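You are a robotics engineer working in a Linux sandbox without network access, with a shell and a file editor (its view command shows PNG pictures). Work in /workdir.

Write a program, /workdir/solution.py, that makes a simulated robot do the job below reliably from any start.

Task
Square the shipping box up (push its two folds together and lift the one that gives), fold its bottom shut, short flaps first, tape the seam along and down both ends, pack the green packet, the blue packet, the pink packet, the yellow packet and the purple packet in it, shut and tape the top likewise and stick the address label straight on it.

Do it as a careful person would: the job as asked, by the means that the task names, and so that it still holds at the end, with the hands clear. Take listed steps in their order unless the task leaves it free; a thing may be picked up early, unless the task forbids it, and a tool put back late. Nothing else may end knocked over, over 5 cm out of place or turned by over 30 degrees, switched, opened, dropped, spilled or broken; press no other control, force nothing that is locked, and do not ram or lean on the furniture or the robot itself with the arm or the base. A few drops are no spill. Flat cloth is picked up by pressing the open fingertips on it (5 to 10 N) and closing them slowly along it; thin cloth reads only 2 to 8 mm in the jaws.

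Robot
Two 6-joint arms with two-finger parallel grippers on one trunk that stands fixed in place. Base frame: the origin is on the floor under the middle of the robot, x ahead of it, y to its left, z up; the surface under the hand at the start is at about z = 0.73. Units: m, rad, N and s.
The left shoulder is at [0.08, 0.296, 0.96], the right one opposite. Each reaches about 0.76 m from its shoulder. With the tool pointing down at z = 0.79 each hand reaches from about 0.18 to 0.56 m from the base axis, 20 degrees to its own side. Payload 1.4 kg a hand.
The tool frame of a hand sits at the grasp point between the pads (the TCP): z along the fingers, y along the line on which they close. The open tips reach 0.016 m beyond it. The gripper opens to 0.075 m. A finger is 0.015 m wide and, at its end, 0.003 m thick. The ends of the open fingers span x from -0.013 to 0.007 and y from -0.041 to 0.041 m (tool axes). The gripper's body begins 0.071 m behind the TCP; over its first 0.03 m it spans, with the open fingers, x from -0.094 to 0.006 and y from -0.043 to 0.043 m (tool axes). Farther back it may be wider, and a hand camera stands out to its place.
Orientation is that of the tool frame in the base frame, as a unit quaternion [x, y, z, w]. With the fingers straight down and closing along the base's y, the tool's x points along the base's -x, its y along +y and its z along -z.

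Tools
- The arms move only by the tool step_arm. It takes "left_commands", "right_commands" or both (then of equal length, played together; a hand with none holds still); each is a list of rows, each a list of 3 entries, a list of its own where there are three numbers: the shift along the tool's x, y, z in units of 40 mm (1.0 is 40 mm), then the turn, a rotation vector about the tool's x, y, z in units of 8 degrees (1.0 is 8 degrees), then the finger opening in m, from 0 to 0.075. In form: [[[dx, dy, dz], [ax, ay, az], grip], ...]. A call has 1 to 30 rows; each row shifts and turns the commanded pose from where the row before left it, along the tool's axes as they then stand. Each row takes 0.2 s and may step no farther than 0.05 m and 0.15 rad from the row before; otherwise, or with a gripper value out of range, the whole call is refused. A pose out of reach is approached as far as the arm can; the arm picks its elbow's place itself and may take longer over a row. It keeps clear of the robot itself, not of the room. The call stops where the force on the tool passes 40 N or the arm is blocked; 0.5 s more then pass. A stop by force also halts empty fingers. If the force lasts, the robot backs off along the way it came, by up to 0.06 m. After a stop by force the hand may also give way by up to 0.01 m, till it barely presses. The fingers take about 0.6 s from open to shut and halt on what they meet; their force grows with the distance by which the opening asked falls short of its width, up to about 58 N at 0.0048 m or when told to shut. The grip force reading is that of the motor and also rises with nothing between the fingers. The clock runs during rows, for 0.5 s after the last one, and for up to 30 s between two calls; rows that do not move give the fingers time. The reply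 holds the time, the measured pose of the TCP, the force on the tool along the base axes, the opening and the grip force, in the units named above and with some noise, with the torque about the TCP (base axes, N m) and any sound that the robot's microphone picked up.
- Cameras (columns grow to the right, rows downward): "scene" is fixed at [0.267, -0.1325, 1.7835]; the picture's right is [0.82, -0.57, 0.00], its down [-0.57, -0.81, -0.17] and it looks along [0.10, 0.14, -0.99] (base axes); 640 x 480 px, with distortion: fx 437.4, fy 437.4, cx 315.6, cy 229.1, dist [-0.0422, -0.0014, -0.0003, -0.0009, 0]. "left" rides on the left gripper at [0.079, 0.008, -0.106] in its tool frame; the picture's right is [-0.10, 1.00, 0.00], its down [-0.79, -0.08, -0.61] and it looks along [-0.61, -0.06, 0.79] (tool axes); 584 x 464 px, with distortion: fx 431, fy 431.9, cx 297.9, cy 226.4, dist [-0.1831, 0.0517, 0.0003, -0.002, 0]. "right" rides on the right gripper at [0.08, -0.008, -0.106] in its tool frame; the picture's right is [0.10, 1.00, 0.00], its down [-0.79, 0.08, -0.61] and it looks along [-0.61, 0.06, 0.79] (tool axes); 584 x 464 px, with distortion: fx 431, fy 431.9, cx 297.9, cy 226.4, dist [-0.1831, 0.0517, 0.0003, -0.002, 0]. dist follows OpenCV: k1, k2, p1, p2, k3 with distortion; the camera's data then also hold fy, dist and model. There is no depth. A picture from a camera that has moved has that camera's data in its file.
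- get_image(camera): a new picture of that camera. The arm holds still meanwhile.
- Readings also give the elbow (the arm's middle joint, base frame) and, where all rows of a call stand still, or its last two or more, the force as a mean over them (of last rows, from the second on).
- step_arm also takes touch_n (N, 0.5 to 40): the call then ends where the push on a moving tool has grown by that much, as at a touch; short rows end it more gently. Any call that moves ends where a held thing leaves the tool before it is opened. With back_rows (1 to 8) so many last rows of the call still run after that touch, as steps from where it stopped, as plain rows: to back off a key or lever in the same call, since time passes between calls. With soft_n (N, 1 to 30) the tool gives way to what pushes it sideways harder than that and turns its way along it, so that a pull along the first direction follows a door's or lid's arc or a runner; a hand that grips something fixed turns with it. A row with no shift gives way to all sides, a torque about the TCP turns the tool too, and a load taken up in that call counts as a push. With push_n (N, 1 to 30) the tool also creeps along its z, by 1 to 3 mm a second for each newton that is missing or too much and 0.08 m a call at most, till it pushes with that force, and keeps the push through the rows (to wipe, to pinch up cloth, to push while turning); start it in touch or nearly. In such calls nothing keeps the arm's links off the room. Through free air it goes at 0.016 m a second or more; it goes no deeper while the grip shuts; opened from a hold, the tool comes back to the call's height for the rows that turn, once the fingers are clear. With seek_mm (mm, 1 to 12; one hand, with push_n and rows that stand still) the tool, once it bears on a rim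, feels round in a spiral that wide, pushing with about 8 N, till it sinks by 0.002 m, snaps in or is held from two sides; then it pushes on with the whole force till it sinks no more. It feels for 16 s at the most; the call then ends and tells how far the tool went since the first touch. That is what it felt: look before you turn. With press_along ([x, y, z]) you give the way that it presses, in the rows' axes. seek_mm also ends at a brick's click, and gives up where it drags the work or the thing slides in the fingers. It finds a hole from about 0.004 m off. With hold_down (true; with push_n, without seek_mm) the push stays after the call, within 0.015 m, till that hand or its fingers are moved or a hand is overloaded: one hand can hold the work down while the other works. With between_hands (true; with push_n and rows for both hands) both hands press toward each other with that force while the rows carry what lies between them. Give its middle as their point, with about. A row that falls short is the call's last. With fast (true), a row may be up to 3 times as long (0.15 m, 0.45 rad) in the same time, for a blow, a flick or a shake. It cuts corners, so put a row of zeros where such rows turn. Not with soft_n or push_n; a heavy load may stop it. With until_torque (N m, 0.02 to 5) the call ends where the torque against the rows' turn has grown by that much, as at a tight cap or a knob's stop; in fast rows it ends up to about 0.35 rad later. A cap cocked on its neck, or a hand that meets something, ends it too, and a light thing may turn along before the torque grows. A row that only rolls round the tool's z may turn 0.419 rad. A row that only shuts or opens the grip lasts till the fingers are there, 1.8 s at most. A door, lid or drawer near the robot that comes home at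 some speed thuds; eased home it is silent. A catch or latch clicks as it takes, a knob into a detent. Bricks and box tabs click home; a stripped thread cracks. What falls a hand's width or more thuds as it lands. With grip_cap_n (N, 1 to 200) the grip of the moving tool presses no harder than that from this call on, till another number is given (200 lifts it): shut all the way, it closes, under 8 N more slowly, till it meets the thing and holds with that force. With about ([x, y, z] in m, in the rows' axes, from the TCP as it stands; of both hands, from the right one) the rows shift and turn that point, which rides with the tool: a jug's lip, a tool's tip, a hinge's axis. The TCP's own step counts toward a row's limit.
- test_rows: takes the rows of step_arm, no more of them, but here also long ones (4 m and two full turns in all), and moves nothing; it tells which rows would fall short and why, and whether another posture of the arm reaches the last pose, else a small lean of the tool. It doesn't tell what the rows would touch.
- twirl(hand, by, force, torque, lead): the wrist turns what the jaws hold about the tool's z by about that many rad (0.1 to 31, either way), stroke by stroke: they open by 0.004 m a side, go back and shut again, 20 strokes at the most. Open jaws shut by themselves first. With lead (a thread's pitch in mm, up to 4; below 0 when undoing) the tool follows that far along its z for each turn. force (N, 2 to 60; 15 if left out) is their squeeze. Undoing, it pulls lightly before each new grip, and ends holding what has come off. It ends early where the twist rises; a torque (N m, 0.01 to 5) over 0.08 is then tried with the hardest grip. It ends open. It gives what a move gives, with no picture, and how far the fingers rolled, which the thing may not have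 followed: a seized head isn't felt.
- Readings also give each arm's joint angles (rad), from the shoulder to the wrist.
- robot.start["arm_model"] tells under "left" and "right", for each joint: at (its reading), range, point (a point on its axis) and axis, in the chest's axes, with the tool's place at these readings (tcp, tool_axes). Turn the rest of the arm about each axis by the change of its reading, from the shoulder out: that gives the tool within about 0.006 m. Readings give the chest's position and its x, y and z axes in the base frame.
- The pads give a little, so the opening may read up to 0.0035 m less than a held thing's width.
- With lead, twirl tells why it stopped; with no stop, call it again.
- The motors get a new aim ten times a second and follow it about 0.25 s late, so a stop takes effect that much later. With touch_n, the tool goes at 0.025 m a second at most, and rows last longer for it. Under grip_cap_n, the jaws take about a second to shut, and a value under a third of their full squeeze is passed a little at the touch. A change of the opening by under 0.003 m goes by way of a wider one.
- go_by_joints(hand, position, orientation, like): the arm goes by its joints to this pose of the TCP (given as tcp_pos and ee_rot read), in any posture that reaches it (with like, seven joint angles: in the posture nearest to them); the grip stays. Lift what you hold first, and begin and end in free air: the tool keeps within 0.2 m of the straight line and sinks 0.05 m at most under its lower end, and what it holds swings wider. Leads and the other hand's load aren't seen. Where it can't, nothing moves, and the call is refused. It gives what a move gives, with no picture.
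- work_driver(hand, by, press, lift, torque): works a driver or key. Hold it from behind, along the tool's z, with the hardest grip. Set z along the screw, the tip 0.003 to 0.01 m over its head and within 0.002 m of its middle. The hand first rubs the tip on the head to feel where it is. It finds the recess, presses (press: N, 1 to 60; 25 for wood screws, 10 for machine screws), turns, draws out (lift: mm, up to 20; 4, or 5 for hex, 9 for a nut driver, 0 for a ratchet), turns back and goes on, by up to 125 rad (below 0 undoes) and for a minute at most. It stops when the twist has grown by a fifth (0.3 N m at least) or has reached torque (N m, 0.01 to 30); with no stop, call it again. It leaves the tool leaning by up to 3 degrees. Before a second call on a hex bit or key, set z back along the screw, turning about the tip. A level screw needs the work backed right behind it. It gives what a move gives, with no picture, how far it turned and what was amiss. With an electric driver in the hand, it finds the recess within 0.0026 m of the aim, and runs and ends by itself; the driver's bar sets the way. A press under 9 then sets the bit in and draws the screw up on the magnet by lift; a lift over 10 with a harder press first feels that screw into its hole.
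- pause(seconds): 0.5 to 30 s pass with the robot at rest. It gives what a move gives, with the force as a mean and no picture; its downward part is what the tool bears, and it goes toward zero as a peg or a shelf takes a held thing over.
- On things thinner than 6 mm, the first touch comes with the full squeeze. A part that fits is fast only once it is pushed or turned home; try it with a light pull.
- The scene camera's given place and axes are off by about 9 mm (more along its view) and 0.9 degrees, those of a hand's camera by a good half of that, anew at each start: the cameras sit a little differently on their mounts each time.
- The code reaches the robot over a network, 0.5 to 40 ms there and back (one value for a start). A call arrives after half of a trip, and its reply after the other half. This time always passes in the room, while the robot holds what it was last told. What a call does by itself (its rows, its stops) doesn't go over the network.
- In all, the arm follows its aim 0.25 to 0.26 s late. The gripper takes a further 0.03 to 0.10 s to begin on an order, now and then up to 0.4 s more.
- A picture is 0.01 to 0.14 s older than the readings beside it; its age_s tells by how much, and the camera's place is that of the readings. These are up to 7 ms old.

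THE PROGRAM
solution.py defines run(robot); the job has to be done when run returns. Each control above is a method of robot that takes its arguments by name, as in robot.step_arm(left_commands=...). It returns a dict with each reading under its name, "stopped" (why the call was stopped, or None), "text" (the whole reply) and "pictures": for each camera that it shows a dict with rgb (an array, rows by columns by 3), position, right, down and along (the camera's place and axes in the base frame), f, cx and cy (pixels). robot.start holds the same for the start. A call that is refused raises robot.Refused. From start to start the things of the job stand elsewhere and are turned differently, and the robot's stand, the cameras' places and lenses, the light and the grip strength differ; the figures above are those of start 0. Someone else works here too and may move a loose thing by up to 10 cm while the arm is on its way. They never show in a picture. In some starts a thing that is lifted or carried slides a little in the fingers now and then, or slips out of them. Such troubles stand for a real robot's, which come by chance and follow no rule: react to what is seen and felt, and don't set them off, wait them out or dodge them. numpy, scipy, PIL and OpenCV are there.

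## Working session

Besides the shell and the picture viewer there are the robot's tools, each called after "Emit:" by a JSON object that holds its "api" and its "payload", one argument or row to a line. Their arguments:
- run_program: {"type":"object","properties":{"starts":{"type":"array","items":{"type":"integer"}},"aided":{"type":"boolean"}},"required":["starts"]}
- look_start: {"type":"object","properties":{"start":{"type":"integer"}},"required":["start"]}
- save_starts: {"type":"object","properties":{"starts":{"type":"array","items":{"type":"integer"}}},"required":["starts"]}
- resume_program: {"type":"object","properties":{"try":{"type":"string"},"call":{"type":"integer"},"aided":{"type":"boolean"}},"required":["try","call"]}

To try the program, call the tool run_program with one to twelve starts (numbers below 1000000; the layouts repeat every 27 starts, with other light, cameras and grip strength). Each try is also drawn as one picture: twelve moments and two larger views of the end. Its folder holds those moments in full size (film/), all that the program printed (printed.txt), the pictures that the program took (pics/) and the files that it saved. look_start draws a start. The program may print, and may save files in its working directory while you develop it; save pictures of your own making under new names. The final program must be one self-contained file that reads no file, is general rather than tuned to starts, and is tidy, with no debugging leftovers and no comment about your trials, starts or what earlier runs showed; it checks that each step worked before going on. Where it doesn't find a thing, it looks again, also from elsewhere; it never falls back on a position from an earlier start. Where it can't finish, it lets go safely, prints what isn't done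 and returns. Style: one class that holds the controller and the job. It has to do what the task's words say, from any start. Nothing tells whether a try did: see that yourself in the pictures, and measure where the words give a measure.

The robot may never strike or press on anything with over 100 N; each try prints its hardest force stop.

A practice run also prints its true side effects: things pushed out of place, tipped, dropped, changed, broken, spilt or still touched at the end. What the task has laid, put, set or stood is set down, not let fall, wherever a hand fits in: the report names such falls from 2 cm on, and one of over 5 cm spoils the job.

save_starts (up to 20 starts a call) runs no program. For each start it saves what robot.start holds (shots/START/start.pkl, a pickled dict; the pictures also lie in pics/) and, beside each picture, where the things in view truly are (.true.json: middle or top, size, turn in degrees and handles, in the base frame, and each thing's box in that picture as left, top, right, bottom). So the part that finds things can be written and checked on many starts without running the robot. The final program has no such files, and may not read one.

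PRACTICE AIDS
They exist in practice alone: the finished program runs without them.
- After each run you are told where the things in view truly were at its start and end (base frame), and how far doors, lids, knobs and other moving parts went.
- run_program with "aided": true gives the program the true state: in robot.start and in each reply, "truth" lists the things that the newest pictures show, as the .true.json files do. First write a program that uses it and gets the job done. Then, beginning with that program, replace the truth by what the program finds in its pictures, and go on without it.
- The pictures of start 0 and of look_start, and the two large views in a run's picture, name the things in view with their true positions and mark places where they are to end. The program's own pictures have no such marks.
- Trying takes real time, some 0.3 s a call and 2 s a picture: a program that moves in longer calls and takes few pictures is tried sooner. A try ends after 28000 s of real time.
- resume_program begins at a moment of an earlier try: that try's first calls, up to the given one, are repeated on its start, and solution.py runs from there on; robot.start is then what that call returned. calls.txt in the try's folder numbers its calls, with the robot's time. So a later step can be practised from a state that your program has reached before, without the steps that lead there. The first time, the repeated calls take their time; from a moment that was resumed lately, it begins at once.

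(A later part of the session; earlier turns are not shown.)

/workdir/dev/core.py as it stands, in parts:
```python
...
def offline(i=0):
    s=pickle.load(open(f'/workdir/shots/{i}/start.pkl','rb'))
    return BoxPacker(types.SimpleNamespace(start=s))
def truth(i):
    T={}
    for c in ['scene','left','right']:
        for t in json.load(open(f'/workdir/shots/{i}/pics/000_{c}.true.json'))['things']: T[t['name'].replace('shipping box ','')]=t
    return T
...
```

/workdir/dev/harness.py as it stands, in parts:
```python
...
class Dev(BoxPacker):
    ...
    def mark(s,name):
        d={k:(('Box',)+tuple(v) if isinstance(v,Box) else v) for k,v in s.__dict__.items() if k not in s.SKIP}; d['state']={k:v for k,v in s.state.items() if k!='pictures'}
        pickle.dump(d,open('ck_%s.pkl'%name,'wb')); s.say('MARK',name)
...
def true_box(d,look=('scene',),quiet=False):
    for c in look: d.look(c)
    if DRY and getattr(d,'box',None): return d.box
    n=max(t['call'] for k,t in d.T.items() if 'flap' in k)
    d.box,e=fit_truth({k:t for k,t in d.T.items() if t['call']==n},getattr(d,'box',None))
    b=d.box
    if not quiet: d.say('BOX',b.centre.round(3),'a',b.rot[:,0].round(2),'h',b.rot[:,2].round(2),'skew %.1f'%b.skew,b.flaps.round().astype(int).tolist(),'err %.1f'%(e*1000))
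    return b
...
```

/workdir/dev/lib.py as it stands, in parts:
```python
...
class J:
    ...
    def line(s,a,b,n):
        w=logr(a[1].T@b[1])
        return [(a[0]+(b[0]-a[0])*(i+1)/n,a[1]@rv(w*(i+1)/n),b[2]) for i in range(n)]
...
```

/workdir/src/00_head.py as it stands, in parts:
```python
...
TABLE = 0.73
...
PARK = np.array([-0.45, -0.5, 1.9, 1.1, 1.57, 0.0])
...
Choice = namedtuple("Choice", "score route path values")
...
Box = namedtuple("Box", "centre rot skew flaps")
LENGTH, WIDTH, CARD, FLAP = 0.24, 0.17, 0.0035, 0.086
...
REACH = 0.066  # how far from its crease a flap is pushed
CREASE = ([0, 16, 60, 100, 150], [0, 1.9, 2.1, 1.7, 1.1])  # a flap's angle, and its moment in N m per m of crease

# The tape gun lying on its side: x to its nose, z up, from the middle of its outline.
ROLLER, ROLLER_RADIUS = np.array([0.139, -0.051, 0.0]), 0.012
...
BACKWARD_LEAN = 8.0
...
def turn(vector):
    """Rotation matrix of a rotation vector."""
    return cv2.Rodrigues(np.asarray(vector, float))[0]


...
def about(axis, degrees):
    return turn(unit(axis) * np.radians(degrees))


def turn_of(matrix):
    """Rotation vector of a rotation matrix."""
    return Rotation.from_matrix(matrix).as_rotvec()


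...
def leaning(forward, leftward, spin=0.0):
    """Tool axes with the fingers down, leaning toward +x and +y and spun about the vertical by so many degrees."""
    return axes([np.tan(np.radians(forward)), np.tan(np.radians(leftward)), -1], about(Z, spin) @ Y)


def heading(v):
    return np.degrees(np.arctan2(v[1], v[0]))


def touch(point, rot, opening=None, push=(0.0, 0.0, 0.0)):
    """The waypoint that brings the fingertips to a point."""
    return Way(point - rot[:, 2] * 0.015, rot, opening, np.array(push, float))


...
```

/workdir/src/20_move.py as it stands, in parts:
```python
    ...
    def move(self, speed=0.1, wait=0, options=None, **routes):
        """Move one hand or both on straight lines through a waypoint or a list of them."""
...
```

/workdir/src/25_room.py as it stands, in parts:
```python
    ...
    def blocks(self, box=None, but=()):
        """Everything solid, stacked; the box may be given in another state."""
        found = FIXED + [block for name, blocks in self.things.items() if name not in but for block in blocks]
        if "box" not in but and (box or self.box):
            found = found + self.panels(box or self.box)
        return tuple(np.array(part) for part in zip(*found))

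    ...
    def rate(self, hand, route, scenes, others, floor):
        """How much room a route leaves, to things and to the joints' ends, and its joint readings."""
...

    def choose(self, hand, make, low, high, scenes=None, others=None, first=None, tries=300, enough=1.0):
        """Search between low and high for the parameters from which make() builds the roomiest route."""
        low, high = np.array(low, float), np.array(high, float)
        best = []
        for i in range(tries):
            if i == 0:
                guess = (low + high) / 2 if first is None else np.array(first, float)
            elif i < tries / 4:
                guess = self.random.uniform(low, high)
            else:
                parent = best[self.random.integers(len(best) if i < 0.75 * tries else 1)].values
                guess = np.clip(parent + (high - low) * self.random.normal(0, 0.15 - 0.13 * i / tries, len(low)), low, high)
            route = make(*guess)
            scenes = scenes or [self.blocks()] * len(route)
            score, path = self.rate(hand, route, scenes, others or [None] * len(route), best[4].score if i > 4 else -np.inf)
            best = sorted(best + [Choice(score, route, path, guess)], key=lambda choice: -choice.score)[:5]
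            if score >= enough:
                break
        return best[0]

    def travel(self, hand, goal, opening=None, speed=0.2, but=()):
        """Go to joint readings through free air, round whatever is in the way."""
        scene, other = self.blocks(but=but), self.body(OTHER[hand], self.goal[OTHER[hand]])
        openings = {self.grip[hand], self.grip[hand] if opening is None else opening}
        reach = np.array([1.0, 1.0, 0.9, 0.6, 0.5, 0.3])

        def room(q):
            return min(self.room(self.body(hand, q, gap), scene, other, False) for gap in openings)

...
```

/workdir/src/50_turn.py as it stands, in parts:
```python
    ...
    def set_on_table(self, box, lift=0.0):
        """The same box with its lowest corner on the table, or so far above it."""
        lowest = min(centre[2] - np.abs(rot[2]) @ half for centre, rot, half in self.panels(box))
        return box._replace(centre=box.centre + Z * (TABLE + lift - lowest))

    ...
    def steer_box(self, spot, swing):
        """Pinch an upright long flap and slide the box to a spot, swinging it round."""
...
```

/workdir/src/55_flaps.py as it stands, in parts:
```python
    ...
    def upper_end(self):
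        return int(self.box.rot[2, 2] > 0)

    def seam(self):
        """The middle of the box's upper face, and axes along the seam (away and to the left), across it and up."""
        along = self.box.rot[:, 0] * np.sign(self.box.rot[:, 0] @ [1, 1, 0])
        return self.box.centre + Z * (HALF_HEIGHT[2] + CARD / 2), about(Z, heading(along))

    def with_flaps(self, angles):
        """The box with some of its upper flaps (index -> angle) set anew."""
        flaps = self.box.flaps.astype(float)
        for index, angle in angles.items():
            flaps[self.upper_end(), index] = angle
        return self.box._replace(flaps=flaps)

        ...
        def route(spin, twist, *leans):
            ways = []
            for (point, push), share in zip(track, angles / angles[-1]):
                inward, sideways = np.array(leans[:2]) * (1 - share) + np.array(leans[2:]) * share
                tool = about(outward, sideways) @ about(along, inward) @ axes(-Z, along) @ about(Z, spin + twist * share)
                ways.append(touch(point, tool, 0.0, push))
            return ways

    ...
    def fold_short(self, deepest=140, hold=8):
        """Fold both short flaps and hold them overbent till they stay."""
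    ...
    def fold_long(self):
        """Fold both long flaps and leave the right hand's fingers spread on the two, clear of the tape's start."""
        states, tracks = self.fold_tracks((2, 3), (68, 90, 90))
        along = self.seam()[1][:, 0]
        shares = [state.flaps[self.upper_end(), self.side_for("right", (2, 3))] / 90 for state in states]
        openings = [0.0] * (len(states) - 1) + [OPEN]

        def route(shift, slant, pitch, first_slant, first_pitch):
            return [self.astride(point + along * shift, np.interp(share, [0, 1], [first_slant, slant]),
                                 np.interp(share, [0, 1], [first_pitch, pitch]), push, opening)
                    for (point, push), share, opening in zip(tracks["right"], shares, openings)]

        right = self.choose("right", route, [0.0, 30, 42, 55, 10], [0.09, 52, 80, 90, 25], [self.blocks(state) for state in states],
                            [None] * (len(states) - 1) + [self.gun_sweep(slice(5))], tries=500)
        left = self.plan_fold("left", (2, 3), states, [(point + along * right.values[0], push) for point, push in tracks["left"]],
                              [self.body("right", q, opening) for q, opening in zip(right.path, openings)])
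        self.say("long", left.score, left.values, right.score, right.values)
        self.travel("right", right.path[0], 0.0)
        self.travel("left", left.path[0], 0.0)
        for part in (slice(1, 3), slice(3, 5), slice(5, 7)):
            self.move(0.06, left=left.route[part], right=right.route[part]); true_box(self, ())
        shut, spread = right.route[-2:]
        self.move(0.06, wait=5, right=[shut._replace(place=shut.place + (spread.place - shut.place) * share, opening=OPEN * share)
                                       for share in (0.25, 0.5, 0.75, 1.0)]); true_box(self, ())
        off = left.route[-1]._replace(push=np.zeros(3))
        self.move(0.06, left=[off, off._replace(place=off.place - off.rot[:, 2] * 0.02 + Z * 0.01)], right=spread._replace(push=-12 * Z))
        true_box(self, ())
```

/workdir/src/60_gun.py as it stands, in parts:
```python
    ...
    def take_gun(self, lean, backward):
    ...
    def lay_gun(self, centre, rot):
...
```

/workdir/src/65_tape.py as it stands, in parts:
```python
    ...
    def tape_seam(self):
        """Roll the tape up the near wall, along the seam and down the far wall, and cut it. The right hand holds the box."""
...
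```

Emit:
{"api": "resume_program", "payload": {
  "try": "runs/043_start9",
  "call": 136,
  "aided": true
}}

```text
start 9: the program ran to its end; ended at 366 s after 25 calls; force stops 0; side effects: parcel back top is still touched; parcel front top is still touched; picture: runs/044_start9/film.png
truly, at the start (base frame, m): shipping box middle [0.415, 0.185, 0.732], turned -90.0 degrees; green packet middle [0.61, 0.27, 0.746], turned -87.0 degrees; shipping box inside top [0.37, 0.185, 0.818], turned -90.0 degrees; blue packet middle [0.61, 0.15, 0.745], turned -92.0 degrees; pink packet middle [0.654, 0.033, 0.742], turned -7.0 degrees; yellow packet middle [0.651, -0.132, 0.744], turned -78.0 degrees; purple packet middle [0.391, -0.2, 0.742], turned 75.0 degrees; address label middle [0.48, -0.2, 0.805], turned -90.0 degrees; shipping box back bottom flap middle [0.321, 0.015, 0.742], turned to 0.0 degrees (shut 90.0, open 0.0); shipping box back wall middle [0.415, 0.015, 0.742], turned to 178.0 degrees (shut 90.0, open 0.0); shipping box left bottom flap middle [0.325, 0.22, 0.739], turned to 0.0 degrees (shut 90.0, open 0.0); shipping box back top flap middle [0.509, 0.015, 0.742], turned to 0.0 degrees (shut 90.0, open 0.0); label feeder middle [0.506, -0.2, 0.767], turned -90.0 degrees; shipping box front bottom flap middle [0.321, 0.185, 0.732], turned to 0.0 degrees (shut 90.0, open 0.0); shipping box left wall middle [0.415, 0.22, 0.739], turned to 2.0 degrees (shut 90.0, open 0.0); shipping box left top flap middle [0.505, 0.22, 0.739], turned to 0.0 degrees (shut 90.0, open 0.0)
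truly, at the end (base frame, m): green packet middle [0.61, 0.27, 0.746], turned -87.0 degrees; shipping box inside top [0.409, 0.079, 0.738], turned 35.0 degrees; blue packet middle [0.61, 0.15, 0.745], turned -92.0 degrees; pink packet middle [0.654, 0.033, 0.742], turned -7.0 degrees; yellow packet middle [0.651, -0.132, 0.744], turned -78.0 degrees; purple packet middle [0.391, -0.2, 0.742], turned 75.0 degrees; address label middle [0.48, -0.2, 0.805], turned -90.0 degrees; shipping box right top flap middle [0.477, 0.126, 0.847], turned to 65.8 degrees (shut 90.0, open 0.0); shipping box front top flap middle [0.36, 0.148, 0.876], turned to 2.5 degrees (shut 90.0, open 0.0); shipping box back top flap middle [0.457, 0.011, 0.876], turned to 5.2 degrees (shut 90.0, open 0.0); shipping box right bottom flap middle [0.474, 0.124, 0.736], turned to 89.9 degrees (shut 90.0, open 0.0); shipping box front bottom flap middle [0.384, 0.114, 0.732], turned to 90.1 degrees (shut 90.0, open 0.0); shipping box back wall middle [0.46, 0.008, 0.782], turned to 90.1 degrees (shut 90.0, open 0.0); shipping box left top flap middle [0.342, 0.031, 0.847], turned to 65.2 degrees (shut 90.0, open 0.0); shipping box back bottom flap middle [0.435, 0.043, 0.732], turned to 90.0 degrees (shut 90.0, open 0.0); shipping box left bottom flap middle [0.345, 0.033, 0.736], turned to 89.9 degrees (shut 90.0, open 0.0)
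truly, parts that move: shipping box back bottom flap turns from 90 (shut) to 0 (open) degrees: 0 at the start, 0 to 90.3 on the way, 90 at the end; shipping box back wall turns from 90 (shut) to 0 (open) degrees: 178 at the start, 90 to 178 on the way, 90.1 at the end; shipping box left bottom flap turns from 90 (shut) to 0 (open) degrees: 0 at the start, 0 to 90.8 on the way, 89.9 at the end; shipping box back top flap turns from 90 (shut) to 0 (open) degrees: 0 at the start, 0 to 5.7 on the way, 5.2 at the end; shipping box front bottom flap turns from 90 (shut) to 0 (open) degrees: 0 at the start, 0 to 90.3 on the way, 90.1 at the end; shipping box left wall turns from 90 (shut) to 0 (open) degrees: 2 at the start, 2 to 90 on the way, 90 at the end; shipping box left top flap turns from 90 (shut) to 0 (open) degrees: 0 at the start, 0 to 114.5 on the way, 65.2 at the end; shipping box right bottom flap turns from 90 (shut) to 0 (open) degrees: 91.3 at the start, 89.9 to 91.3 on the way, 89.9 at the end
Traceback (most recent call last):
  File "solution.py", line 1156, in run
    try: main(d)
         ~~~~^^^
  File "solution.py", line 1247, in main
    assert d.box.flaps[1,2:].min()>80
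           ^^^^^^^^^^^^^^^^^^^^^^^^^^
AssertionError
```

```bash
cd /workdir; cut -c1-190 runs/044_start9/log.txt | tail -80
```

```text
#137 BOX [0.369 0.14  0.782] a [-0.17 -0.98 -0.  ] h [ 0. -0.  1.] skew 90.0 [[90, 90, 90, 90], [0, 0, 1, 0]] err 0.5
#137 short 1.091221366966447 [-46.5536  33.4353  52.2847  -8.0167  18.0679   0.6745] 1.5 [-194.981    38.2262   68.6982    1.6698   41.8364    9.3971]
#138 306.2 |l [0.396 0.295 0.904] e[ 0.4 -1.  -0.3] 0.4d F[-0.9  1.   0.7] g0.0/46  
#139 310.0 |r [ 0.345 -0.025  0.899] e[ 3.2 -6.6 -1.7] 1.6d F[ 1.2  3.1 -1.6] g0.2/40  
#140 312.3 |l [0.382 0.222 0.885] e[-0.8 -0.3 -2.9] 0.3d F[-1.5 -5.2 -2.2] g0.0/46 |r [0.352 0.052 0.882] e[-1.9 -1.8 -2.2] 0.6d F[ 1.8  6.8 -3.9] g0.2/41  
#140 BOX [0.37  0.139 0.782] a [-0.17 -0.98 -0.  ] h [-0.  0.  1.] skew 90.0 [[90, 90, 90, 90], [49, 48, 1, 0]] err 0.7
#141 314.2 |l [0.381 0.206 0.826] e[ 0.4  4.9 -2.3] 1.5d F[ 0.2 -0.3 -3.7] g0.0/46 |r [0.355 0.07  0.822] e[-1.  -4.  -3.4] 0.9d F[ 0.1 -0.1 -4.9] g0.2/41  
#141 BOX [0.37  0.139 0.782] a [-0.17 -0.98  0.  ] h [-0.  0.  1.] skew 90.0 [[90, 90, 90, 90], [114, 115, 1, 0]] err 0.8
#142 317.8  
#142 BOX [0.37  0.139 0.782] a [-0.17 -0.98  0.  ] h [-0.  0.  1.] skew 90.0 [[90, 90, 90, 90], [114, 115, 1, 0]] err 0.7
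#143 319.9 |l [0.384 0.222 0.886] e[ 1.1 -0.9 -1.5] 0.2d F[-0.7  1.4  1.6] g0.0/46 |r [0.355 0.053 0.881] e[ 1.8 -1.5 -2.6] 0.3d F[ 0.2  0.6 -0.2] g0.2/41  
#143 BOX [0.37  0.138 0.782] a [-0.17 -0.98 -0.  ] h [-0. -0.  1.] skew 90.0 [[90, 90, 90, 90], [65, 66, 1, 0]] err 0.7
#144 324.8 |r [ 0.27  -0.404  1.077] e[ 1.6 -2.7  2.5] 0.6d F[-0.6  0.4  0.5] g0.2/41  
#145 328.6 |l [0.268 0.397 1.072] e[-0.9 -0.4  0.5] 0.6d F[-0.5 -0.1  0.5] g0.0/45  
#146 BOX [0.37  0.138 0.782] a [-0.17 -0.98 -0.  ] h [ 0. -0.  1.] skew 90.0 [[90, 90, 90, 90], [65, 66, 1, 0]] err 0.7
#146 steer left 1.5 [0. 0.]
#147 332.0 |l [0.284 0.153 0.956] e[-2.3  0.2 -2.9] 0.4d F[-0.2  0.5  1.5] g40.3/0  
#148 333.3 |l [0.284 0.153 0.911] e[-0.7 -0.1 -3. ] 0.4d F[-0.2  0.4  1.4] g40.3/0  
#149 334.9 |l [0.285 0.153 0.911] e[ 0.1 -0.1 -3.3] 0.4d F[-0.4  0.5  1.8] g2.7/60  
#150 338.0 |l [0.355 0.137 0.912] e[ 1.2  0.1 -2. ] 0.6d F[-0.4  0.2  1.2] g2.5/60  
#151 340.2 |l [0.355 0.138 0.912] e[ 1.8  0.2 -2.1] 0.7d F[-0.5  0.2  1.1] g39.4/0  
#152 341.3 |l [0.354 0.138 0.957] e[ 0.3  1.1 -2.2] 0.6d F[-0.2  0.   2. ] g39.4/0  
#153 BOX [0.391 0.062 0.782] a [-0.9  -0.44 -0.  ] h [ 0. -0.  1.] skew 90.0 [[90, 90, 90, 90], [65, 66, 1, 0]] err 0.6
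#153 MARK yawed
#153 long 1.012431428018695 [78.529  18.8648 54.3058 42.2437 33.4838 29.1952] 0.8450667086335704 [ 0.09   52.     49.9864 58.3236 24.0029]
#154 347.2 |r [ 0.523 -0.013  0.908] e[ 2.9 -0.4  2.9] 0.3d F[0.5 1.  0. ] g0.2/41  
#155 351.6 |l [0.423 0.216 0.904] e[-0.8  0.5 -1. ] 0.1d F[ 0.1 -0.1  0.1] g0.0/46  
#156 353.3 |l [0.443 0.185 0.903] e[ 2.3  4.  -1.8] 0.8d F[ 1.7 -7.5 -0.3] g0.0/46 |r [0.511 0.013 0.903] e[ 8.3 -9.  -1.3] 1.4d F[-2.3  8.7 -1.8] g0.2/41  
#156 BOX [0.398 0.06  0.782] a [-0.9  -0.44 -0.  ] h [-0.  0.  1.] skew 90.0 [[90, 90, 90, 90], [65, 66, 6, 6]] err 0.6
#157 354.8 |l [0.445 0.164 0.882] e[-10.6  14.6  -6.3] 5.1d F[  7.1 -13.5  -4.8] g0.0/46 |r [0.539 0.016 0.904] e[ 51.  -37.8  16. ] 11.2d F[-5.6 15.6 -7.6] g0.2/40  
#157 BOX [0.428 0.038 0.782] a [-0.81 -0.59 -0.  ] h [-0. -0.  1.] skew 89.9 [[90, 90, 90, 90], [65, 66, 6, 6]] err 0.7
#158 357.0 |l [0.436 0.169 0.84 ] e[-29.1  38.2  -6.9] 11.3d F[  5.4 -13.5 -11.8] g0.0/46 |r [0.571 0.03  0.909] e[ 91.9 -43.9  61.5] 20.3d F[ -4.4  11.5 -15.3] g0.2/41 stopped in row 6 (rig
#158 BOX [0.453 0.038 0.782] a [-0.69 -0.73 -0.  ] h [-0. -0.  1.] skew 89.9 [[90, 90, 90, 90], [65, 66, 4, 4]] err 0.7
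#159 361.8 |r [0.562 0.023 0.923] e[119.3 -58.8  75.4] 27.3d F[ -8.5  13.3 -15.2] g74.9/0 stopped in row 19 (right hand): the arm was blocked (hand on something outside); the commanded pose 
#159 BOX [0.416 0.067 0.782] a [-0.8 -0.6 -0. ] h [-0. -0.  1.] skew 89.9 [[90, 90, 90, 90], [65, 66, 5, 6]] err 0.6
#160 366.1 |l [0.428 0.207 0.844] e[-39.7  63.6 -26.7] 16.4d F[  9.  -17.4  -1. ] g0.0/46 |r [0.557 0.03  0.919] e[114.7 -51.2  72.2] 25.9d F[ -5.7  12.3 -20.6] g74.9/0 stopped in row 16 (ri
#160 BOX [0.409 0.079 0.782] a [-0.82 -0.58 -0.  ] h [-0. -0.  1.] skew 89.9 [[90, 90, 90, 90], [65, 66, 2, 5]] err 0.6
#161 BOX [0.409 0.079 0.782] a [-0.82 -0.58 -0.  ] h [-0. -0.  1.] skew 89.9 [[90, 90, 90, 90], [65, 66, 2, 5]] err 0.6
#161 MARK long2
#161 Traceback (most recent call last):
  File "solution.py", line 1156, in run
    try: main(d)
         ~~~~^^^
  File "solution.py", line 1247, in main
    assert d.box.flaps[1,2:].min()>80
           ^^^^^^^^^^^^^^^^^^^^^^^^^^
AssertionError

#161 MARK end
```

```bash
cd /workdir
cat > dev/e18.py <<'EOF'
def main(d):
    true_box(d)
    d.fold_short(122,3)
    if DRY: d.box=d.with_flaps({0:82,1:82})
    d.travel('right',PARK); true_box(d)
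    d.steer_box(np.array([0.39,0.06]),25-heading(d.seam()[1][:,0])); true_box(d); d.mark('yawed')
    d.fold_long(); true_box(d); d.mark('long2')
    if DRY: d.box=d.with_flaps({0:90,1:90,2:90,3:90})
    assert d.box.flaps[1,2:].min()>80
    d.take_gun(BACKWARD_LEAN,True); d.tape_seam(); d.lay_gun(*d.gun_rest); d.travel('right',PARK); true_box(d); d.mark('taped2')
Dev.SKIP+=('last',)
EOF
python3 - <<'EOF'
p='/workdir/src/55_flaps.py'; s=open(p).read()
s=s.replace("""            self.move(0.06, left=left.route[part], right=right.route[part]); true_box(self, ())
        shut,""","""            self.move(0.06, left=left.route[part], right=right.route[part]); true_box(self, ())
            assert DRY or part.start != 3 or self.box.flaps[self.upper_end(), 2:].min() > 30
        shut,""")
open(p,'w').write(s)
EOF
python3 dev/mk.py dev/e18.py runs/043_start9/ck_steered.pkl; python3 dev/dry.py 9 resume | tail -3
```

```text
resume at call 136
Setback: the roller didn't get onto the box

dry: 77 s, 168 calls
```

Emit:
{"api": "resume_program", "payload": {
  "try": "runs/043_start9",
  "call": 136,
  "aided": true
}}

```text
start 9: the program ran to its end; ended at 357 s after 20 calls; force stops 0; side effects: parcel back top is still touched; parcel front top is still touched; picture: runs/045_start9/film.png
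truly, at the start (base frame, m): shipping box middle [0.415, 0.185, 0.732], turned -90.0 degrees; green packet middle [0.61, 0.27, 0.746], turned -87.0 degrees; shipping box inside top [0.37, 0.185, 0.818], turned -90.0 degrees; blue packet middle [0.61, 0.15, 0.745], turned -92.0 degrees; pink packet middle [0.654, 0.033, 0.742], turned -7.0 degrees; yellow packet middle [0.651, -0.132, 0.744], turned -78.0 degrees; purple packet middle [0.391, -0.2, 0.742], turned 75.0 degrees; address label middle [0.48, -0.2, 0.805], turned -90.0 degrees; shipping box back bottom flap middle [0.321, 0.015, 0.742], turned to 0.0 degrees (shut 90.0, open 0.0); shipping box back wall middle [0.415, 0.015, 0.742], turned to 178.0 degrees (shut 90.0, open 0.0); shipping box left bottom flap middle [0.325, 0.22, 0.739], turned to 0.0 degrees (shut 90.0, open 0.0); shipping box back top flap middle [0.509, 0.015, 0.742], turned to 0.0 degrees (shut 90.0, open 0.0); label feeder middle [0.506, -0.2, 0.767], turned -90.0 degrees; shipping box front bottom flap middle [0.321, 0.185, 0.732], turned to 0.0 degrees (shut 90.0, open 0.0); shipping box left wall middle [0.415, 0.22, 0.739], turned to 2.0 degrees (shut 90.0, open 0.0); shipping box left top flap middle [0.505, 0.22, 0.739], turned to 0.0 degrees (shut 90.0, open 0.0)
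truly, at the end (base frame, m): shipping box middle [0.381, 0.132, 0.793], turned 27.0 degrees; green packet middle [0.61, 0.27, 0.746], turned -87.0 degrees; shipping box inside top [0.417, 0.052, 0.749], turned 27.0 degrees; blue packet middle [0.61, 0.15, 0.745], turned -92.0 degrees; pink packet middle [0.654, 0.033, 0.742], turned -7.0 degrees; yellow packet middle [0.651, -0.132, 0.744], turned -78.0 degrees; purple packet middle [0.391, -0.2, 0.742], turned 75.0 degrees; address label middle [0.48, -0.2, 0.805], turned -90.0 degrees; shipping box back top flap middle [0.464, -0.014, 0.886], turned to 8.9 degrees (shut 90.0, open 0.0); shipping box front top flap middle [0.393, 0.129, 0.886], turned to 9.7 degrees (shut 90.0, open 0.0); shipping box right top flap middle [0.496, 0.092, 0.842], turned to 76.0 degrees (shut 90.0, open 0.0); shipping box back wall middle [0.46, -0.024, 0.793], turned to 90.0 degrees (shut 90.0, open 0.0); shipping box right wall middle [0.529, 0.109, 0.782], turned to 90.0 degrees (shut 90.0, open 0.0); shipping box right bottom flap middle [0.486, 0.088, 0.739], turned to 89.9 degrees (shut 90.0, open 0.0); shipping box back bottom flap middle [0.436, 0.013, 0.743], turned to 90.0 degrees (shut 90.0, open 0.0); shipping box left top flap middle [0.354, 0.02, 0.859], turned to 74.3 degrees (shut 90.0, open 0.0)
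truly, parts that move: shipping box back bottom flap turns from 90 (shut) to 0 (open) degrees: 0 at the start, 0 to 90.1 on the way, 90 at the end; shipping box back wall turns from 90 (shut) to 0 (open) degrees: 178 at the start, 90 to 178 on the way, 90 at the end; shipping box left bottom flap turns from 90 (shut) to 0 (open) degrees: 0 at the start, 0 to 89.9 on the way, 89.9 at the end; shipping box back top flap turns from 90 (shut) to 0 (open) degrees: 0 at the start, 0 to 8.9 on the way, 8.9 at the end; shipping box front bottom flap turns from 90 (shut) to 0 (open) degrees: 0 at the start, 0 to 90.2 on the way, 90.2 at the end; shipping box left wall turns from 90 (shut) to 0 (open) degrees: 2 at the start, 2 to 90 on the way, 90 at the end; shipping box left top flap turns from 90 (shut) to 0 (open) degrees: 0 at the start, 0 to 129.2 on the way, 74.3 at the end; shipping box front top flap turns from 90 (shut) to 0 (open) degrees: 0.9 at the start, 0.7 to 9.7 on the way, 9.7 at the end
Traceback (most recent call last):
  File "solution.py", line 1157, in run
    try: main(d)
         ~~~~^^^
  File "solution.py", line 1246, in main
    d.fold_long(); true_box(d); d.mark('long2')
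    ~~~~~~~~~~~^^
  File "solution.py", line 943, in fold_long
    assert DRY or part.start != 3 or self.box.flaps[self.upper_end(), 2:].min() > 30
           ^^^^^^^^^^^^^^^^^^^^^^^^^^^^^^^^^^^^^^^^^^^^^^^^^^^^^^^^^^^^^^^^^^^^^^^^^
AssertionError
```

```bash
cd /workdir; cut -c1-190 runs/045_start9/log.txt | tail -80
```

```text
#137 BOX [0.369 0.14  0.782] a [-0.17 -0.98 -0.  ] h [ 0. -0.  1.] skew 90.0 [[90, 90, 90, 90], [0, 0, 1, 0]] err 0.5
#137 short 1.3083709302733066 [-200.       14.4256   40.      -10.5903   20.6033  -11.1596] 1.5 [-194.981    38.2262   68.6982    1.6698   41.8364    9.3971]
#138 308.5 |l [0.395 0.295 0.905] e[ 0.5  0.2 -1.8] 0.1d F[-0.2  0.3  1. ] g0.0/46  
#139 312.3 |r [ 0.344 -0.026  0.898] e[ 2.2 -7.3 -2.6] 1.6d F[ 1.6  3.9 -2.7] g0.2/41  
#140 314.6 |l [0.381 0.22  0.886] e[-0.5 -2.  -1.9] 0.6d F[-1.5 -4.3 -1.3] g0.0/47 |r [0.353 0.052 0.881] e[-1.  -1.9 -2.5] 0.2d F[ 1.3  6.2 -3.4] g0.2/40  
#140 BOX [0.37  0.137 0.782] a [-0.18 -0.98  0.  ] h [-0.  0.  1.] skew 90.0 [[90, 90, 90, 90], [51, 48, 1, 0]] err 0.7
#141 316.8 |l [0.374 0.21  0.805] e[-4.8  1.2 -5.1] 1.0d F[ 0.1  2.2 -1.6] g0.0/46 |r [0.356 0.063 0.807] e[ 1.4 -3.8 -0.8] 0.5d F[ 0.1 -0.1 -5.4] g0.2/41  
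#141 BOX [0.369 0.137 0.782] a [-0.18 -0.98  0.  ] h [-0.  0.  1.] skew 90.0 [[90, 90, 90, 90], [127, 132, 1, 0]] err 0.7
#142 320.3  
#142 BOX [0.37  0.137 0.782] a [-0.18 -0.98  0.  ] h [-0.  0.  1.] skew 90.0 [[90, 90, 90, 90], [129, 132, 1, 0]] err 0.7
#143 322.2 |l [0.382 0.221 0.888] e[ 1.1 -0.7 -0.2] 0.2d F[-0.5  0.5  1.7] g0.0/46 |r [0.354 0.053 0.883] e[ 0.7 -1.4 -0.6] 0.2d F[ 0.3  0.7 -0.3] g0.2/40  
#143 BOX [0.37  0.137 0.782] a [-0.18 -0.98  0.  ] h [0. 0. 1.] skew 90.0 [[90, 90, 90, 90], [74, 76, 1, 0]] err 0.6
#144 327.2 |r [ 0.269 -0.403  1.076] e[ 1.3 -1.6  2.1] 0.4d F[-0.4  0.3  0.5] g0.2/41  
#145 BOX [0.37  0.137 0.782] a [-0.17 -0.98 -0.  ] h [ 0. -0.  1.] skew 90.0 [[90, 90, 90, 90], [74, 76, 1, 0]] err 0.6
#145 steer left 1.5 [0. 0.]
#146 334.4 |l [0.285 0.152 0.957] e[-1.1  0.4 -1.9] 0.3d F[-0.3  0.5  1.3] g40.0/0  
#147 335.7 |l [0.285 0.152 0.912] e[-0.  -0.1 -2.2] 0.2d F[-0.2  0.2  0.6] g40.0/0  
#148 337.3 |l [0.284 0.152 0.911] e[-0.6  0.2 -3.2] 0.2d F[-0.2  0.4  1.2] g2.4/60  
#149 340.4 |l [0.354 0.139 0.911] e[ 0.8  1.1 -3. ] 0.6d F[-0.6  0.3  1. ] g2.2/60  
#150 341.7 |l [0.355 0.138 0.911] e[ 1.5  0.9 -2.6] 0.6d F[-0.7  0.2  0.8] g39.7/0  
#151 342.9 |l [0.354 0.137 0.958] e[ 0.4  0.3 -1.4] 0.3d F[-0.   0.2  1.5] g39.7/0  
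#152 BOX [0.392 0.062 0.782] a [-0.9  -0.44 -0.  ] h [-0.  0.  1.] skew 90.0 [[90, 90, 90, 90], [74, 76, 1, 0]] err 0.5
#152 MARK yawed
#152 long 1.012227822400979 [103.5881   6.3475  67.9234  -8.9314  55.4404  27.7798] 0.9651012666881508 [ 0.0896 52.     45.947  70.1874 10.2076]
#153 348.6 |r [ 0.524 -0.015  0.903] e[ 0.8 -1.7  1.7] 0.4d F[ 0.   1.  -0.5] g0.2/40  
#154 353.9 |l [0.416 0.214 0.902] e[ 0.1 -0.1 -1.9] 0.4d F[-0.7  0.  -0.2] g0.0/46  
#155 355.9 |l [0.436 0.183 0.901] e[ 2.5  3.  -2.2] 0.8d F[ 2.7 -6.9 -0.2] g0.0/46 |r [0.506 0.015 0.895] e[-0.  -6.4 -6.1] 1.3d F[-2.2  7.9 -0.1] g0.2/41  
#155 BOX [0.396 0.066 0.782] a [-0.92 -0.4  -0.  ] h [-0.  0.  1.] skew 90.0 [[90, 90, 90, 90], [74, 76, 9, 8]] err 0.6
#156 357.3 |l [0.464 0.175 0.902] e[13.9 25.1 16. ] 4.3d F[  7.7 -21.  -10.1] g0.0/46 |r [0.534 0.018 0.901] e[ 45.1 -35.6  14.5] 9.2d F[-3.8 17.4 -8.4] g0.2/41  
#156 BOX [0.42  0.054 0.793] a [-0.89 -0.45  0.09] h [0.08 0.04 1.  ] skew 90.0 [[90, 90, 90, 90], [74, 76, 10, 9]] err 0.8
#156 Traceback (most recent call last):
  File "solution.py", line 1157, in run
    try: main(d)
         ~~~~^^^
  File "solution.py", line 1246, in main
    d.fold_long(); true_box(d); d.mark('long2')
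    ~~~~~~~~~~~^^
  File "solution.py", line 943, in fold_long
    assert DRY or part.start != 3 or self.box.flaps[self.upper_end(), 2:].min() > 30
           ^^^^^^^^^^^^^^^^^^^^^^^^^^^^^^^^^^^^^^^^^^^^^^^^^^^^^^^^^^^^^^^^^^^^^^^^^
AssertionError

#156 MARK end
```

```bash
cd /workdir
cat dev/core.py; cat > /tmp/s.py <<'EOF'
exec(open('/workdir/dev/core.py').read())
for i in range(27):
    T=truth(i); b=T['shipping box']; l=T['address label']; g=T.get('red tape gun')
    R=about(Z,b['yaw']+90); c=np.array(b['centre'])-R[:,1]*0.085
    o='%2d box %.2f %5.2f %4.0f | lab %.2f %5.2f %4.0f |'%(i,*c[:2],b['yaw']+90,*l['centre'][:2],l['yaw']+90)
    for n in ('green','blue','pink','yellow','purple'):
        t=T[n+' packet']; o+=' %s %.2f %5.2f %4.0f'%(n[0],*t['centre'][:2],t['yaw'])
    if g: o+=' gun %.2f %.2f %.0f'%(*g['centre'][:2],g['yaw'])
    print(o)
print({n:{tuple(truth(i)[n+' packet']['size']) for i in range(27)} for n in ('green','blue','pink','yellow','purple')})
EOF
python3 /tmp/s.py
```

```text
import glob,sys,pickle,json,types
import numpy as np
np.set_printoptions(precision=4,suppress=True,linewidth=200)
exec(compile(''.join(open(f).read() for f in sorted(glob.glob('/workdir/src/*.py'))),'solution','exec'))
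def offline(i=0):
    s=pickle.load(open(f'/workdir/shots/{i}/start.pkl','rb'))
    return BoxPacker(types.SimpleNamespace(start=s))
def truth(i):
    T={}
    for c in ['scene','left','right']:
        for t in json.load(open(f'/workdir/shots/{i}/pics/000_{c}.true.json'))['things']: T[t['name'].replace('shipping box ','')]=t
    return T
def imread(f): return cv2.imread(f)[:,:,::-1].copy()
def imwrite(f,a): cv2.imwrite(f,np.ascontiguousarray(a[:,:,::-1]) if a.ndim==3 else a)
def draw(b,view,img,pts,col=(0,255,0),s=1,closed=False,n=10):
    pts=np.array(pts,float)
    if closed: pts=np.vstack([pts,pts[:1]])
    for a,c in zip(pts,pts[1:]):
        px=b.project(view,a+(c-a)*np.linspace(0,1,n)[:,None])
        for u,v in zip(px,px[1:]):
            if u[0]>-90 and v[0]>-90: cv2.line(img,tuple(np.round(((u+.5)*s-.5)*16).astype(int)),tuple(np.round(((v+.5)*s-.5)*16).astype(int)),col,1,cv2.LINE_AA,4)
def ortho(b,view,z,x0=0.15,x1=0.8,y0=-0.3,y1=0.6,res=0.001):
    xs=np.arange(x1,x0,-res);ys=np.arange(y1,y0,-res)
    px=b.project(view,np.stack([*np.meshgrid(xs,ys,indexing='ij'),np.full((len(xs),len(ys)),z)],-1)).astype('f')
    return cv2.remap(view['rgb'],px[...,0],px[...,1],cv2.INTER_CUBIC)
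def load_run(R,ck='end'):
    """controller with the run's calibration, its records and its views by call number"""
    st=int(R.rstrip('/').split('start')[-1].split('_')[0])
    b=offline(st%27); b.__dict__.update(pickle.load(open(f'{R}/ck_{ck}.pkl','rb')))
    rec=pickle.load(open(f'{R}/rec.pkl','rb')); V={}
    for r in rec:
        if 'view' in r:
            v=dict(r['view'],n=r['n']); v['rgb']=imread('%s/v%04d_%s.png'%(R,r['n'],v['name'])); v['truth']={t['name'].replace('shipping box ',''):t for t in r['reply'].get('truth') or []}; v['rec']=r; V[r['n']]=v
    return b,rec,V
def plane_view(b,view,o,u,v,ur,vr,res=0.0005,grid=0.02,gain=1.0):
    us=np.arange(ur[0],ur[1],res); vs=np.arange(vr[1],vr[0],-res)
    px=b.project(view,o+us[None,:,None]*u+vs[:,None,None]*v).astype('f')
    im=cv2.remap(view['rgb'],px[...,0],px[...,1],cv2.INTER_CUBIC)
    if gain!=1: im=(255*(im/255.)**(1/gain)).astype('u1')
    if grid:
        ov=im.copy()
        for g in np.arange(np.ceil(ur[0]/grid),ur[1]/grid)*grid:
            x=int(round((g-ur[0])/res)); cv2.line(ov,(x,0),(x,len(im)),(0,255,255)); cv2.putText(im,'%d'%round(g*1000),(x+1,10),0,0.33,(255,255,0))
        for g in np.arange(np.ceil(vr[0]/grid),vr[1]/grid)*grid:
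            y=int(round((vr[1]-g)/res)); cv2.line(ov,(0,y),(im.shape[1],y),(0,255,255)); cv2.putText(im,'%d'%round(g*1000),(1,y-1),0,0.33,(255,255,0))
        im=cv2.addWeighted(im,0.75,ov,0.25,0)
    return im
def kabsch(A,B):
    a,b=A.mean(0),B.mean(0); U,_,Vt=np.linalg.svd((B-b).T@(A-a)); R=U@np.diag([1,1,np.linalg.det(U@Vt)])@Vt; return R,b-R@a
 0 box 0.43  0.14    3 | lab 0.47 -0.12    5 | g 0.63  0.30  128 b 0.65  0.19   -1 p 0.62  0.09  -56 y 0.65 -0.03   73 p 0.33 -0.14 -152
 1 box 0.36  0.10    0 | lab 0.43 -0.20    0 | g 0.57  0.22  122 b 0.58  0.11   -4 p 0.60  0.03  -71 y 0.56 -0.12   83 p 0.22 -0.17  108 gun 0.42 0.41 10
 2 box 0.48  0.16   -5 | lab 0.52 -0.13    1 | g 0.68  0.34 -101 b 0.68  0.22 -145 p 0.64 -0.16  -95 y 0.66 -0.05   37 p 0.40 -0.13  137
 3 box 0.41  0.15    0 | lab 0.48 -0.15    0 | g 0.61  0.32  -87 b 0.61  0.20  -92 p 0.64  0.06   10 y 0.62 -0.13  -37 p 0.36 -0.15 -110
 4 box 0.45  0.13   10 | lab 0.47 -0.18    5 | g 0.66  0.25  162 b 0.66  0.15 -121 p 0.62 -0.16 -109 y 0.66  0.02   78 p 0.36 -0.20  -20
 5 box 0.36  0.20   -2 | lab 0.41 -0.10    0 | g 0.57  0.38  -91 b 0.58  0.26 -104 p 0.56  0.16   22 y 0.58  0.02  -36 p 0.28 -0.06   39
 6 box 0.41  0.14   17 | lab 0.49 -0.14    2 | g 0.60  0.33  -92 b 0.63  0.21 -148 p 0.64  0.06  -95 y 0.67 -0.11   53 p 0.39 -0.15  -52
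 7 box 0.30  0.11    7 | lab 0.37 -0.19   18 | g 0.55  0.24  -90 b 0.51  0.14   25 p 0.54  0.00  -68 y 0.54 -0.09  175 p 0.22 -0.17 -158
 8 box 0.41  0.10    0 | lab 0.48 -0.20    0 | g 0.61  0.27  -87 b 0.61  0.15  -92 p 0.61 -0.04  108 y 0.64 -0.13  -35 p 0.38 -0.23 -109
 9 box 0.41  0.10    0 | lab 0.48 -0.20    0 | g 0.61  0.27  -87 b 0.61  0.15  -92 p 0.65  0.03   -7 y 0.65 -0.13  -78 p 0.39 -0.20   75
10 box 0.45  0.07    1 | lab 0.58 -0.20    3 | g 0.73  0.27  171 b 0.65  0.14   86 p 0.76 -0.20   50 y 0.66 -0.01 -122 p 0.48 -0.19 -159
11 box 0.41  0.10    0 | lab 0.48 -0.20    0 | g 0.61  0.27  -87 b 0.60  0.17   12 p 0.66  0.05   68 y 0.38 -0.23  103 p 0.28 -0.24 -110 gun 0.47 0.41 10
12 box 0.47  0.10    0 | lab 0.53 -0.20    0 | g 0.66  0.27  -87 b 0.66  0.15  -92 p 0.66  0.04  -86 y 0.68 -0.06  171 p 0.36 -0.16 -142 gun 0.52 0.41 10
13 box 0.41  0.20    0 | lab 0.48 -0.10    0 | g 0.61  0.37  -87 b 0.61  0.25  -92 p 0.64  0.13  154 y 0.62  0.04  -66 p 0.34 -0.15   44
14 box 0.38  0.10   18 | lab 0.49 -0.17  -12 | g 0.62  0.26  -87 b 0.59  0.13  -75 p 0.64 -0.03   82 y 0.65 -0.13   69 p 0.37 -0.19 -109
15 box 0.41  0.12   -9 | lab 0.47 -0.19    5 | g 0.64  0.27   25 b 0.63  0.13   30 p 0.59  0.01  114 y 0.63 -0.10   44 p 0.35 -0.13   68
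16 box 0.41  0.15    0 | lab 0.48 -0.15    0 | g 0.61  0.32  -87 b 0.61  0.20  -92 p 0.63  0.08  -59 y 0.65 -0.11 -131 p 0.29 -0.14   33
17 box 0.45  0.13  -13 | lab 0.51 -0.17    9 | g 0.68  0.26   17 b 0.69  0.15 -117 p 0.65  0.04  -80 y 0.67 -0.07 -148 p 0.39 -0.19   33
18 box 0.41  0.15    0 | lab 0.48 -0.15    0 | g 0.61  0.32  -87 b 0.65  0.02 -179 p 0.65  0.10   34 y 0.63 -0.14 -128 p 0.32 -0.16 -134
19 box 0.42  0.16    8 | lab 0.52 -0.10    2 | g 0.69  0.37  -80 b 0.69  0.16   -1 p 0.64  0.06  -27 y 0.66 -0.05  -24 p 0.41 -0.12   56
20 box 0.47  0.15    0 | lab 0.53 -0.15    0 | g 0.69  0.31  -61 b 0.68  0.19  -25 p 0.66  0.09  -86 y 0.69 -0.02 -129 p 0.37 -0.11 -108
21 box 0.37  0.20    0 | lab 0.34 -0.08    1 | g 0.58  0.38  -16 b 0.57  0.23  173 p 0.60  0.14 -133 y 0.48 -0.07  112 p 0.24 -0.10  101 gun 0.41 0.53 15
22 box 0.42  0.07    7 | lab 0.52 -0.19   -6 | g 0.68  0.28  -82 b 0.69  0.17 -100 p 0.67  0.07   -2 y 0.70 -0.08  161 p 0.42 -0.20  -27
23 box 0.39  0.18    7 | lab 0.43 -0.15    0 | g 0.57  0.34  -95 b 0.61  0.16  -99 p 0.61  0.05 -127 y 0.56 -0.04   11 p 0.26 -0.11   31 gun 0.47 0.47 -2
24 box 0.44  0.19   11 | lab 0.52 -0.09   -1 | g 0.66  0.34  -76 b 0.65  0.21 -156 p 0.70 -0.02   49 y 0.68  0.12  107 p 0.39 -0.10   50
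25 box 0.39  0.11   16 | lab 0.46 -0.17   -1 | g 0.61  0.26  -98 b 0.65  0.14  -87 p 0.64  0.05  -15 y 0.63 -0.15 -139 p 0.35 -0.20 -110
26 box 0.41  0.10    0 | lab 0.48 -0.20    0 | g 0.61  0.27  -87 b 0.62  0.16    3 p 0.61  0.05  109 y 0.65 -0.10   85 p 0.37 -0.19  156
{'green': {(0.08, 0.05, 0.032)}, 'blue': {(0.082, 0.052, 0.03)}, 'pink': {(0.068, 0.044, 0.024)}, 'yellow': {(0.075, 0.046, 0.028)}, 'purple': {(0.074, 0.05, 0.024)}}
```

```bash
cd /workdir; python3 - <<'EOF'
p='/workdir/src/25_room.py'; s=open(p).read()
old=s[s.index("    def choose("):s.index("    def travel(")]
new='''    def choose(self, hand, make, low, high, scenes=None, others=None, first=None, tries=300, enough=1.0, cost=0.0):
        """Search between low and high for the parameters from which make() builds the roomiest route.

        Each parameter may have a cost per unit by which it differs from the first guess.
        """
        low, high = np.array(low, float), np.array(high, float)
        first = (low + high) / 2 if first is None else np.clip(first, low, high)
        best = []
        for i in range(tries):
            if i == 0:
                guess = first
            elif i < tries / 4:
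                guess = self.random.uniform(low, high)
            else:
                parent = best[self.random.integers(len(best) if i < 0.75 * tries else 1)].values
                guess = np.clip(parent + (high - low) * self.random.normal(0, 0.15 - 0.13 * i / tries, len(low)), low, high)
            route, price = make(*guess), np.sum(cost * np.abs(guess - first))
            scenes = scenes or [self.blocks()] * len(route)
            score, path = self.rate(hand, route, scenes, others or [None] * len(route), best[4].score + price if i > 4 else -np.inf)
            best = sorted(best + [Choice(min(score, enough) - price, route, path, guess)], key=lambda choice: -choice.score)[:5]
            if best[0].score >= enough:
                break
        return best[0]

'''
s=s.replace(old,new); open(p,'w').write(s)
p='/workdir/src/00_head.py'; s=open(p).read()
s=s.replace("# The tape gun lying","""FLOOR = TABLE + 2 * CARD

PACKETS = {"green": (0.08, 0.05, 0.032), "blue": (0.082, 0.052, 0.03), "pink": (0.068, 0.044, 0.024),
           "yellow": (0.075, 0.046, 0.028), "purple": (0.074, 0.05, 0.024)}
BITE = 0.017  # how far below a packet's top the fingertips go

# The tape gun lying""").replace("N m per m of crease\n\nFLOOR","N m per m of crease\nFLOOR")
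open(p,'w').write(s)
EOF
cat > src/70_pack.py <<'EOF'

    # ---------------------------------------------------------------- packing

    def plan_pick(self, name, hand, wanted=0.0):
        """The best grasp across a packet's width, leaning as nearly as wanted about the jaws' line."""
        centre, rot, half = self.things[name][0]

        def route(spin, lean, off, side):
            tool = rot @ about(Z, spin + off) @ leaning(lean, side)
            point = centre + Z * (half[2] - BITE) + tool[:, 2] * [0.008, 0.008, 0]
            return [touch(point + Z * height, tool, 2 * half[1] + 0.022) for height in (0.045, 0.0)]

        return max((self.choose(hand, partial(route, spin), [-35, -18, -12], [52, 18, 12], [self.blocks(but=[name])] * 2,
                                first=[wanted, 0, 0], tries=100, cost=np.array([0.005, 0.005, 0.01])) for spin in (0, 180)),
                   key=lambda choice: choice.score)

    def plan_place(self, name, hand, slot):
        """A way down into the box that ends with the packet's lowest edge on the floor, at a slot along and across the seam."""
        (middle, frame), (_, width, height) = self.seam(), PACKETS[name]

        def route(spin, lean, side, yaw, first_lean, first_side, along, across):
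            sign = np.cos(np.radians(spin))
            tool = frame @ about(Z, spin + yaw) @ about(X, sign * side) @ about(Y, -sign * lean) @ leaning(0, 0)
            first = frame @ about(Z, spin + yaw) @ about(X, sign * first_side) @ about(Y, -sign * first_lean) @ leaning(0, 0)
            tilt = np.radians(side)
            offset = [0, -np.sin(tilt) * (BITE - height), np.abs(np.sin(tilt)) * width / 2 + np.cos(tilt) * (height - BITE)]
            down = np.r_[middle[:2], FLOOR] + frame @ (np.r_[slot, 0] + np.array(offset) * [1, -1, 1])
            over = middle + frame @ [along, across, FLAP + 0.055]
            twist = turn_of(first.T @ tool)
            return [touch(over + (down - over) * share, first @ turn(twist * min(1.0, 1.5 * share)), width + 0.008)
                    for share in (0, 0.33, 0.66, 1)]

        lean, side = slot[0] / 0.0022, np.sign(slot[1]) * max(0, abs(slot[1]) - 0.015) / 0.0015
        return max((self.choose(hand, partial(route, spin), [lean - 15, side - 10, -8, -45, -40, -0.06, -0.04],
                                [lean + 15, side + 10, 8, 45, 40, 0.06, 0.04], [self.blocks(but=PACKETS)] * 4,
                                first=[lean, side, 0, lean, side, 0, 0], tries=200) for spin in (0, 180)),
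                   key=lambda choice: choice.score)
EOF
cat > dev/t_place.py <<'EOF'
exec(open('/workdir/dev/core.py').read())
def upright(b,x,y,phi): return b.set_on_table(Box(np.array([x,y,0]),about(Z,phi),90,np.array([[90.]*4,[0.]*4])))
if __name__=='__main__':
  b=offline(0)
  for x,y,phi in eval(sys.argv[1]):
    b.box=upright(b,x,y,phi); o='%.2f %.2f %3d '%(x,y,phi)
    for n,h,s in (('green','left',(-.01,.058)),('blue','left',(-.01,-.057)),('pink','left',(.082,.028)),('pink','left',(-.082,0)),('pink','right',(.082,.028)),('yellow','left',(-.01,0)),('yellow','right',(-.01,0)),('purple','right',(.079,-.028))):
        c=b.plan_place(n,h,np.array(s)); o+='| %s%s %5.2f L%3.0f S%3.0f'%(n[0],h[0],c.score,*c.values[:2])
    print(o,flush=True)
EOF
time python3 dev/t_place.py "[(x,y,p) for x in (0.33,0.4) for y in (0.04,0.12) for p in (25,55,85)]"
```

```text
0.33 0.04  25 | gl  1.00 L -4 S 24| bl  1.00 L -3 S-27| pl  1.00 L 40 S 10| pl  1.00 L-32 S  3| pr  1.00 L 41 S 12| yl  1.00 L -3 S  2| yr  1.00 L -9 S  4| pr  1.00 L 40 S-12
0.33 0.04  55 | gl  1.00 L-10 S 24| bl  1.00 L -2 S-27| pl  0.96 L 33 S  6| pl  1.00 L-40 S -4| pr  0.97 L 43 S 14| yl  1.00 L -4 S  3| yr  1.00 L -6 S -6| pr  1.00 L 40 S-15
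0.33 0.04  85 | gl  1.00 L -9 S 23| bl  1.00 L -5 S-27| pl  0.84 L 32 S  7| pl  0.35 L-40 S -8| pr  1.00 L 41 S  8| yl  1.00 L -4 S  5| yr  1.00 L -9 S -3| pr  0.96 L 39 S-14
0.33 0.12  25 | gl  1.00 L -4 S 26| bl  1.00 L -8 S-26| pl  1.00 L 41 S  7| pl  0.98 L-33 S -4| pr  1.00 L 41 S 13| yl  1.00 L -5 S -1| yr  1.00 L -3 S  7| pr  0.34 L 39 S -7
0.33 0.12  55 | gl  1.00 L-11 S 25| bl  1.00 L -3 S-27| pl  1.00 L 40 S 17| pl  1.00 L-39 S -0| pr  0.98 L 41 S 18| yl  1.00 L -5 S  0| yr  0.53 L  1 S -3| pr  0.34 L 41 S -8
0.33 0.12  85 | gl  1.00 L -7 S 25| bl  1.00 L -3 S-27| pl  0.92 L 33 S  2| pl  1.00 L-41 S -5| pr  1.00 L 41 S 13| yl  1.00 L -5 S  0| yr  0.76 L -0 S -9| pr  1.00 L 39 S-12
0.40 0.04  25 | gl  0.83 L  2 S 23| bl  1.00 L -4 S-27| pl  0.98 L 41 S 16| pl  0.94 L-32 S  8| pr  1.00 L 42 S 10| yl  1.00 L -4 S  4| yr  1.00 L -2 S  7| pr  1.00 L 40 S-13
0.40 0.04  55 | gl  0.46 L -7 S 20| bl  0.98 L -4 S-27| pl  1.00 L 39 S 16| pl  1.00 L-40 S -0| pr  1.00 L 41 S 16| yl  1.00 L -6 S  0| yr  1.00 L -3 S -2| pr  1.00 L 40 S-14
0.40 0.04  85 | gl  1.00 L-10 S 23| bl  1.00 L -5 S-27| pl  0.67 L 32 S  0| pl  1.00 L-41 S -2| pr  1.00 L 41 S  7| yl  1.00 L -5 S -4| yr  1.00 L -3 S -4| pr  0.94 L 41 S-12
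0.40 0.12  25 | gl  1.00 L  0 S 25| bl  1.00 L -5 S-26| pl  1.00 L 41 S 12| pl  0.97 L-32 S  3| pr  1.00 L 42 S 13| yl  1.00 L -8 S -2| yr  0.18 L 10 S  8| pr  0.33 L 40 S -3
0.40 0.12  55 | gl  1.00 L -4 S 24| bl  1.00 L -4 S-27| pl  1.00 L 40 S 11| pl  1.00 L-40 S  1| pr  0.35 L 40 S  6| yl  1.00 L -9 S  5| yr  0.17 L 10 S -9| pr  1.00 L 39 S-16
0.40 0.12  85 | gl  1.00 L -7 S 25| bl  0.99 L -4 S-27| pl  0.97 L 33 S  9| pl  1.00 L-40 S  4| pr  0.33 L 40 S  6| yl  1.00 L -5 S  0| yr  0.19 L 10 S -8| pr  0.99 L 40 S-13
real	0m26.377s
user	0m26.507s
sys	0m0.052s
```

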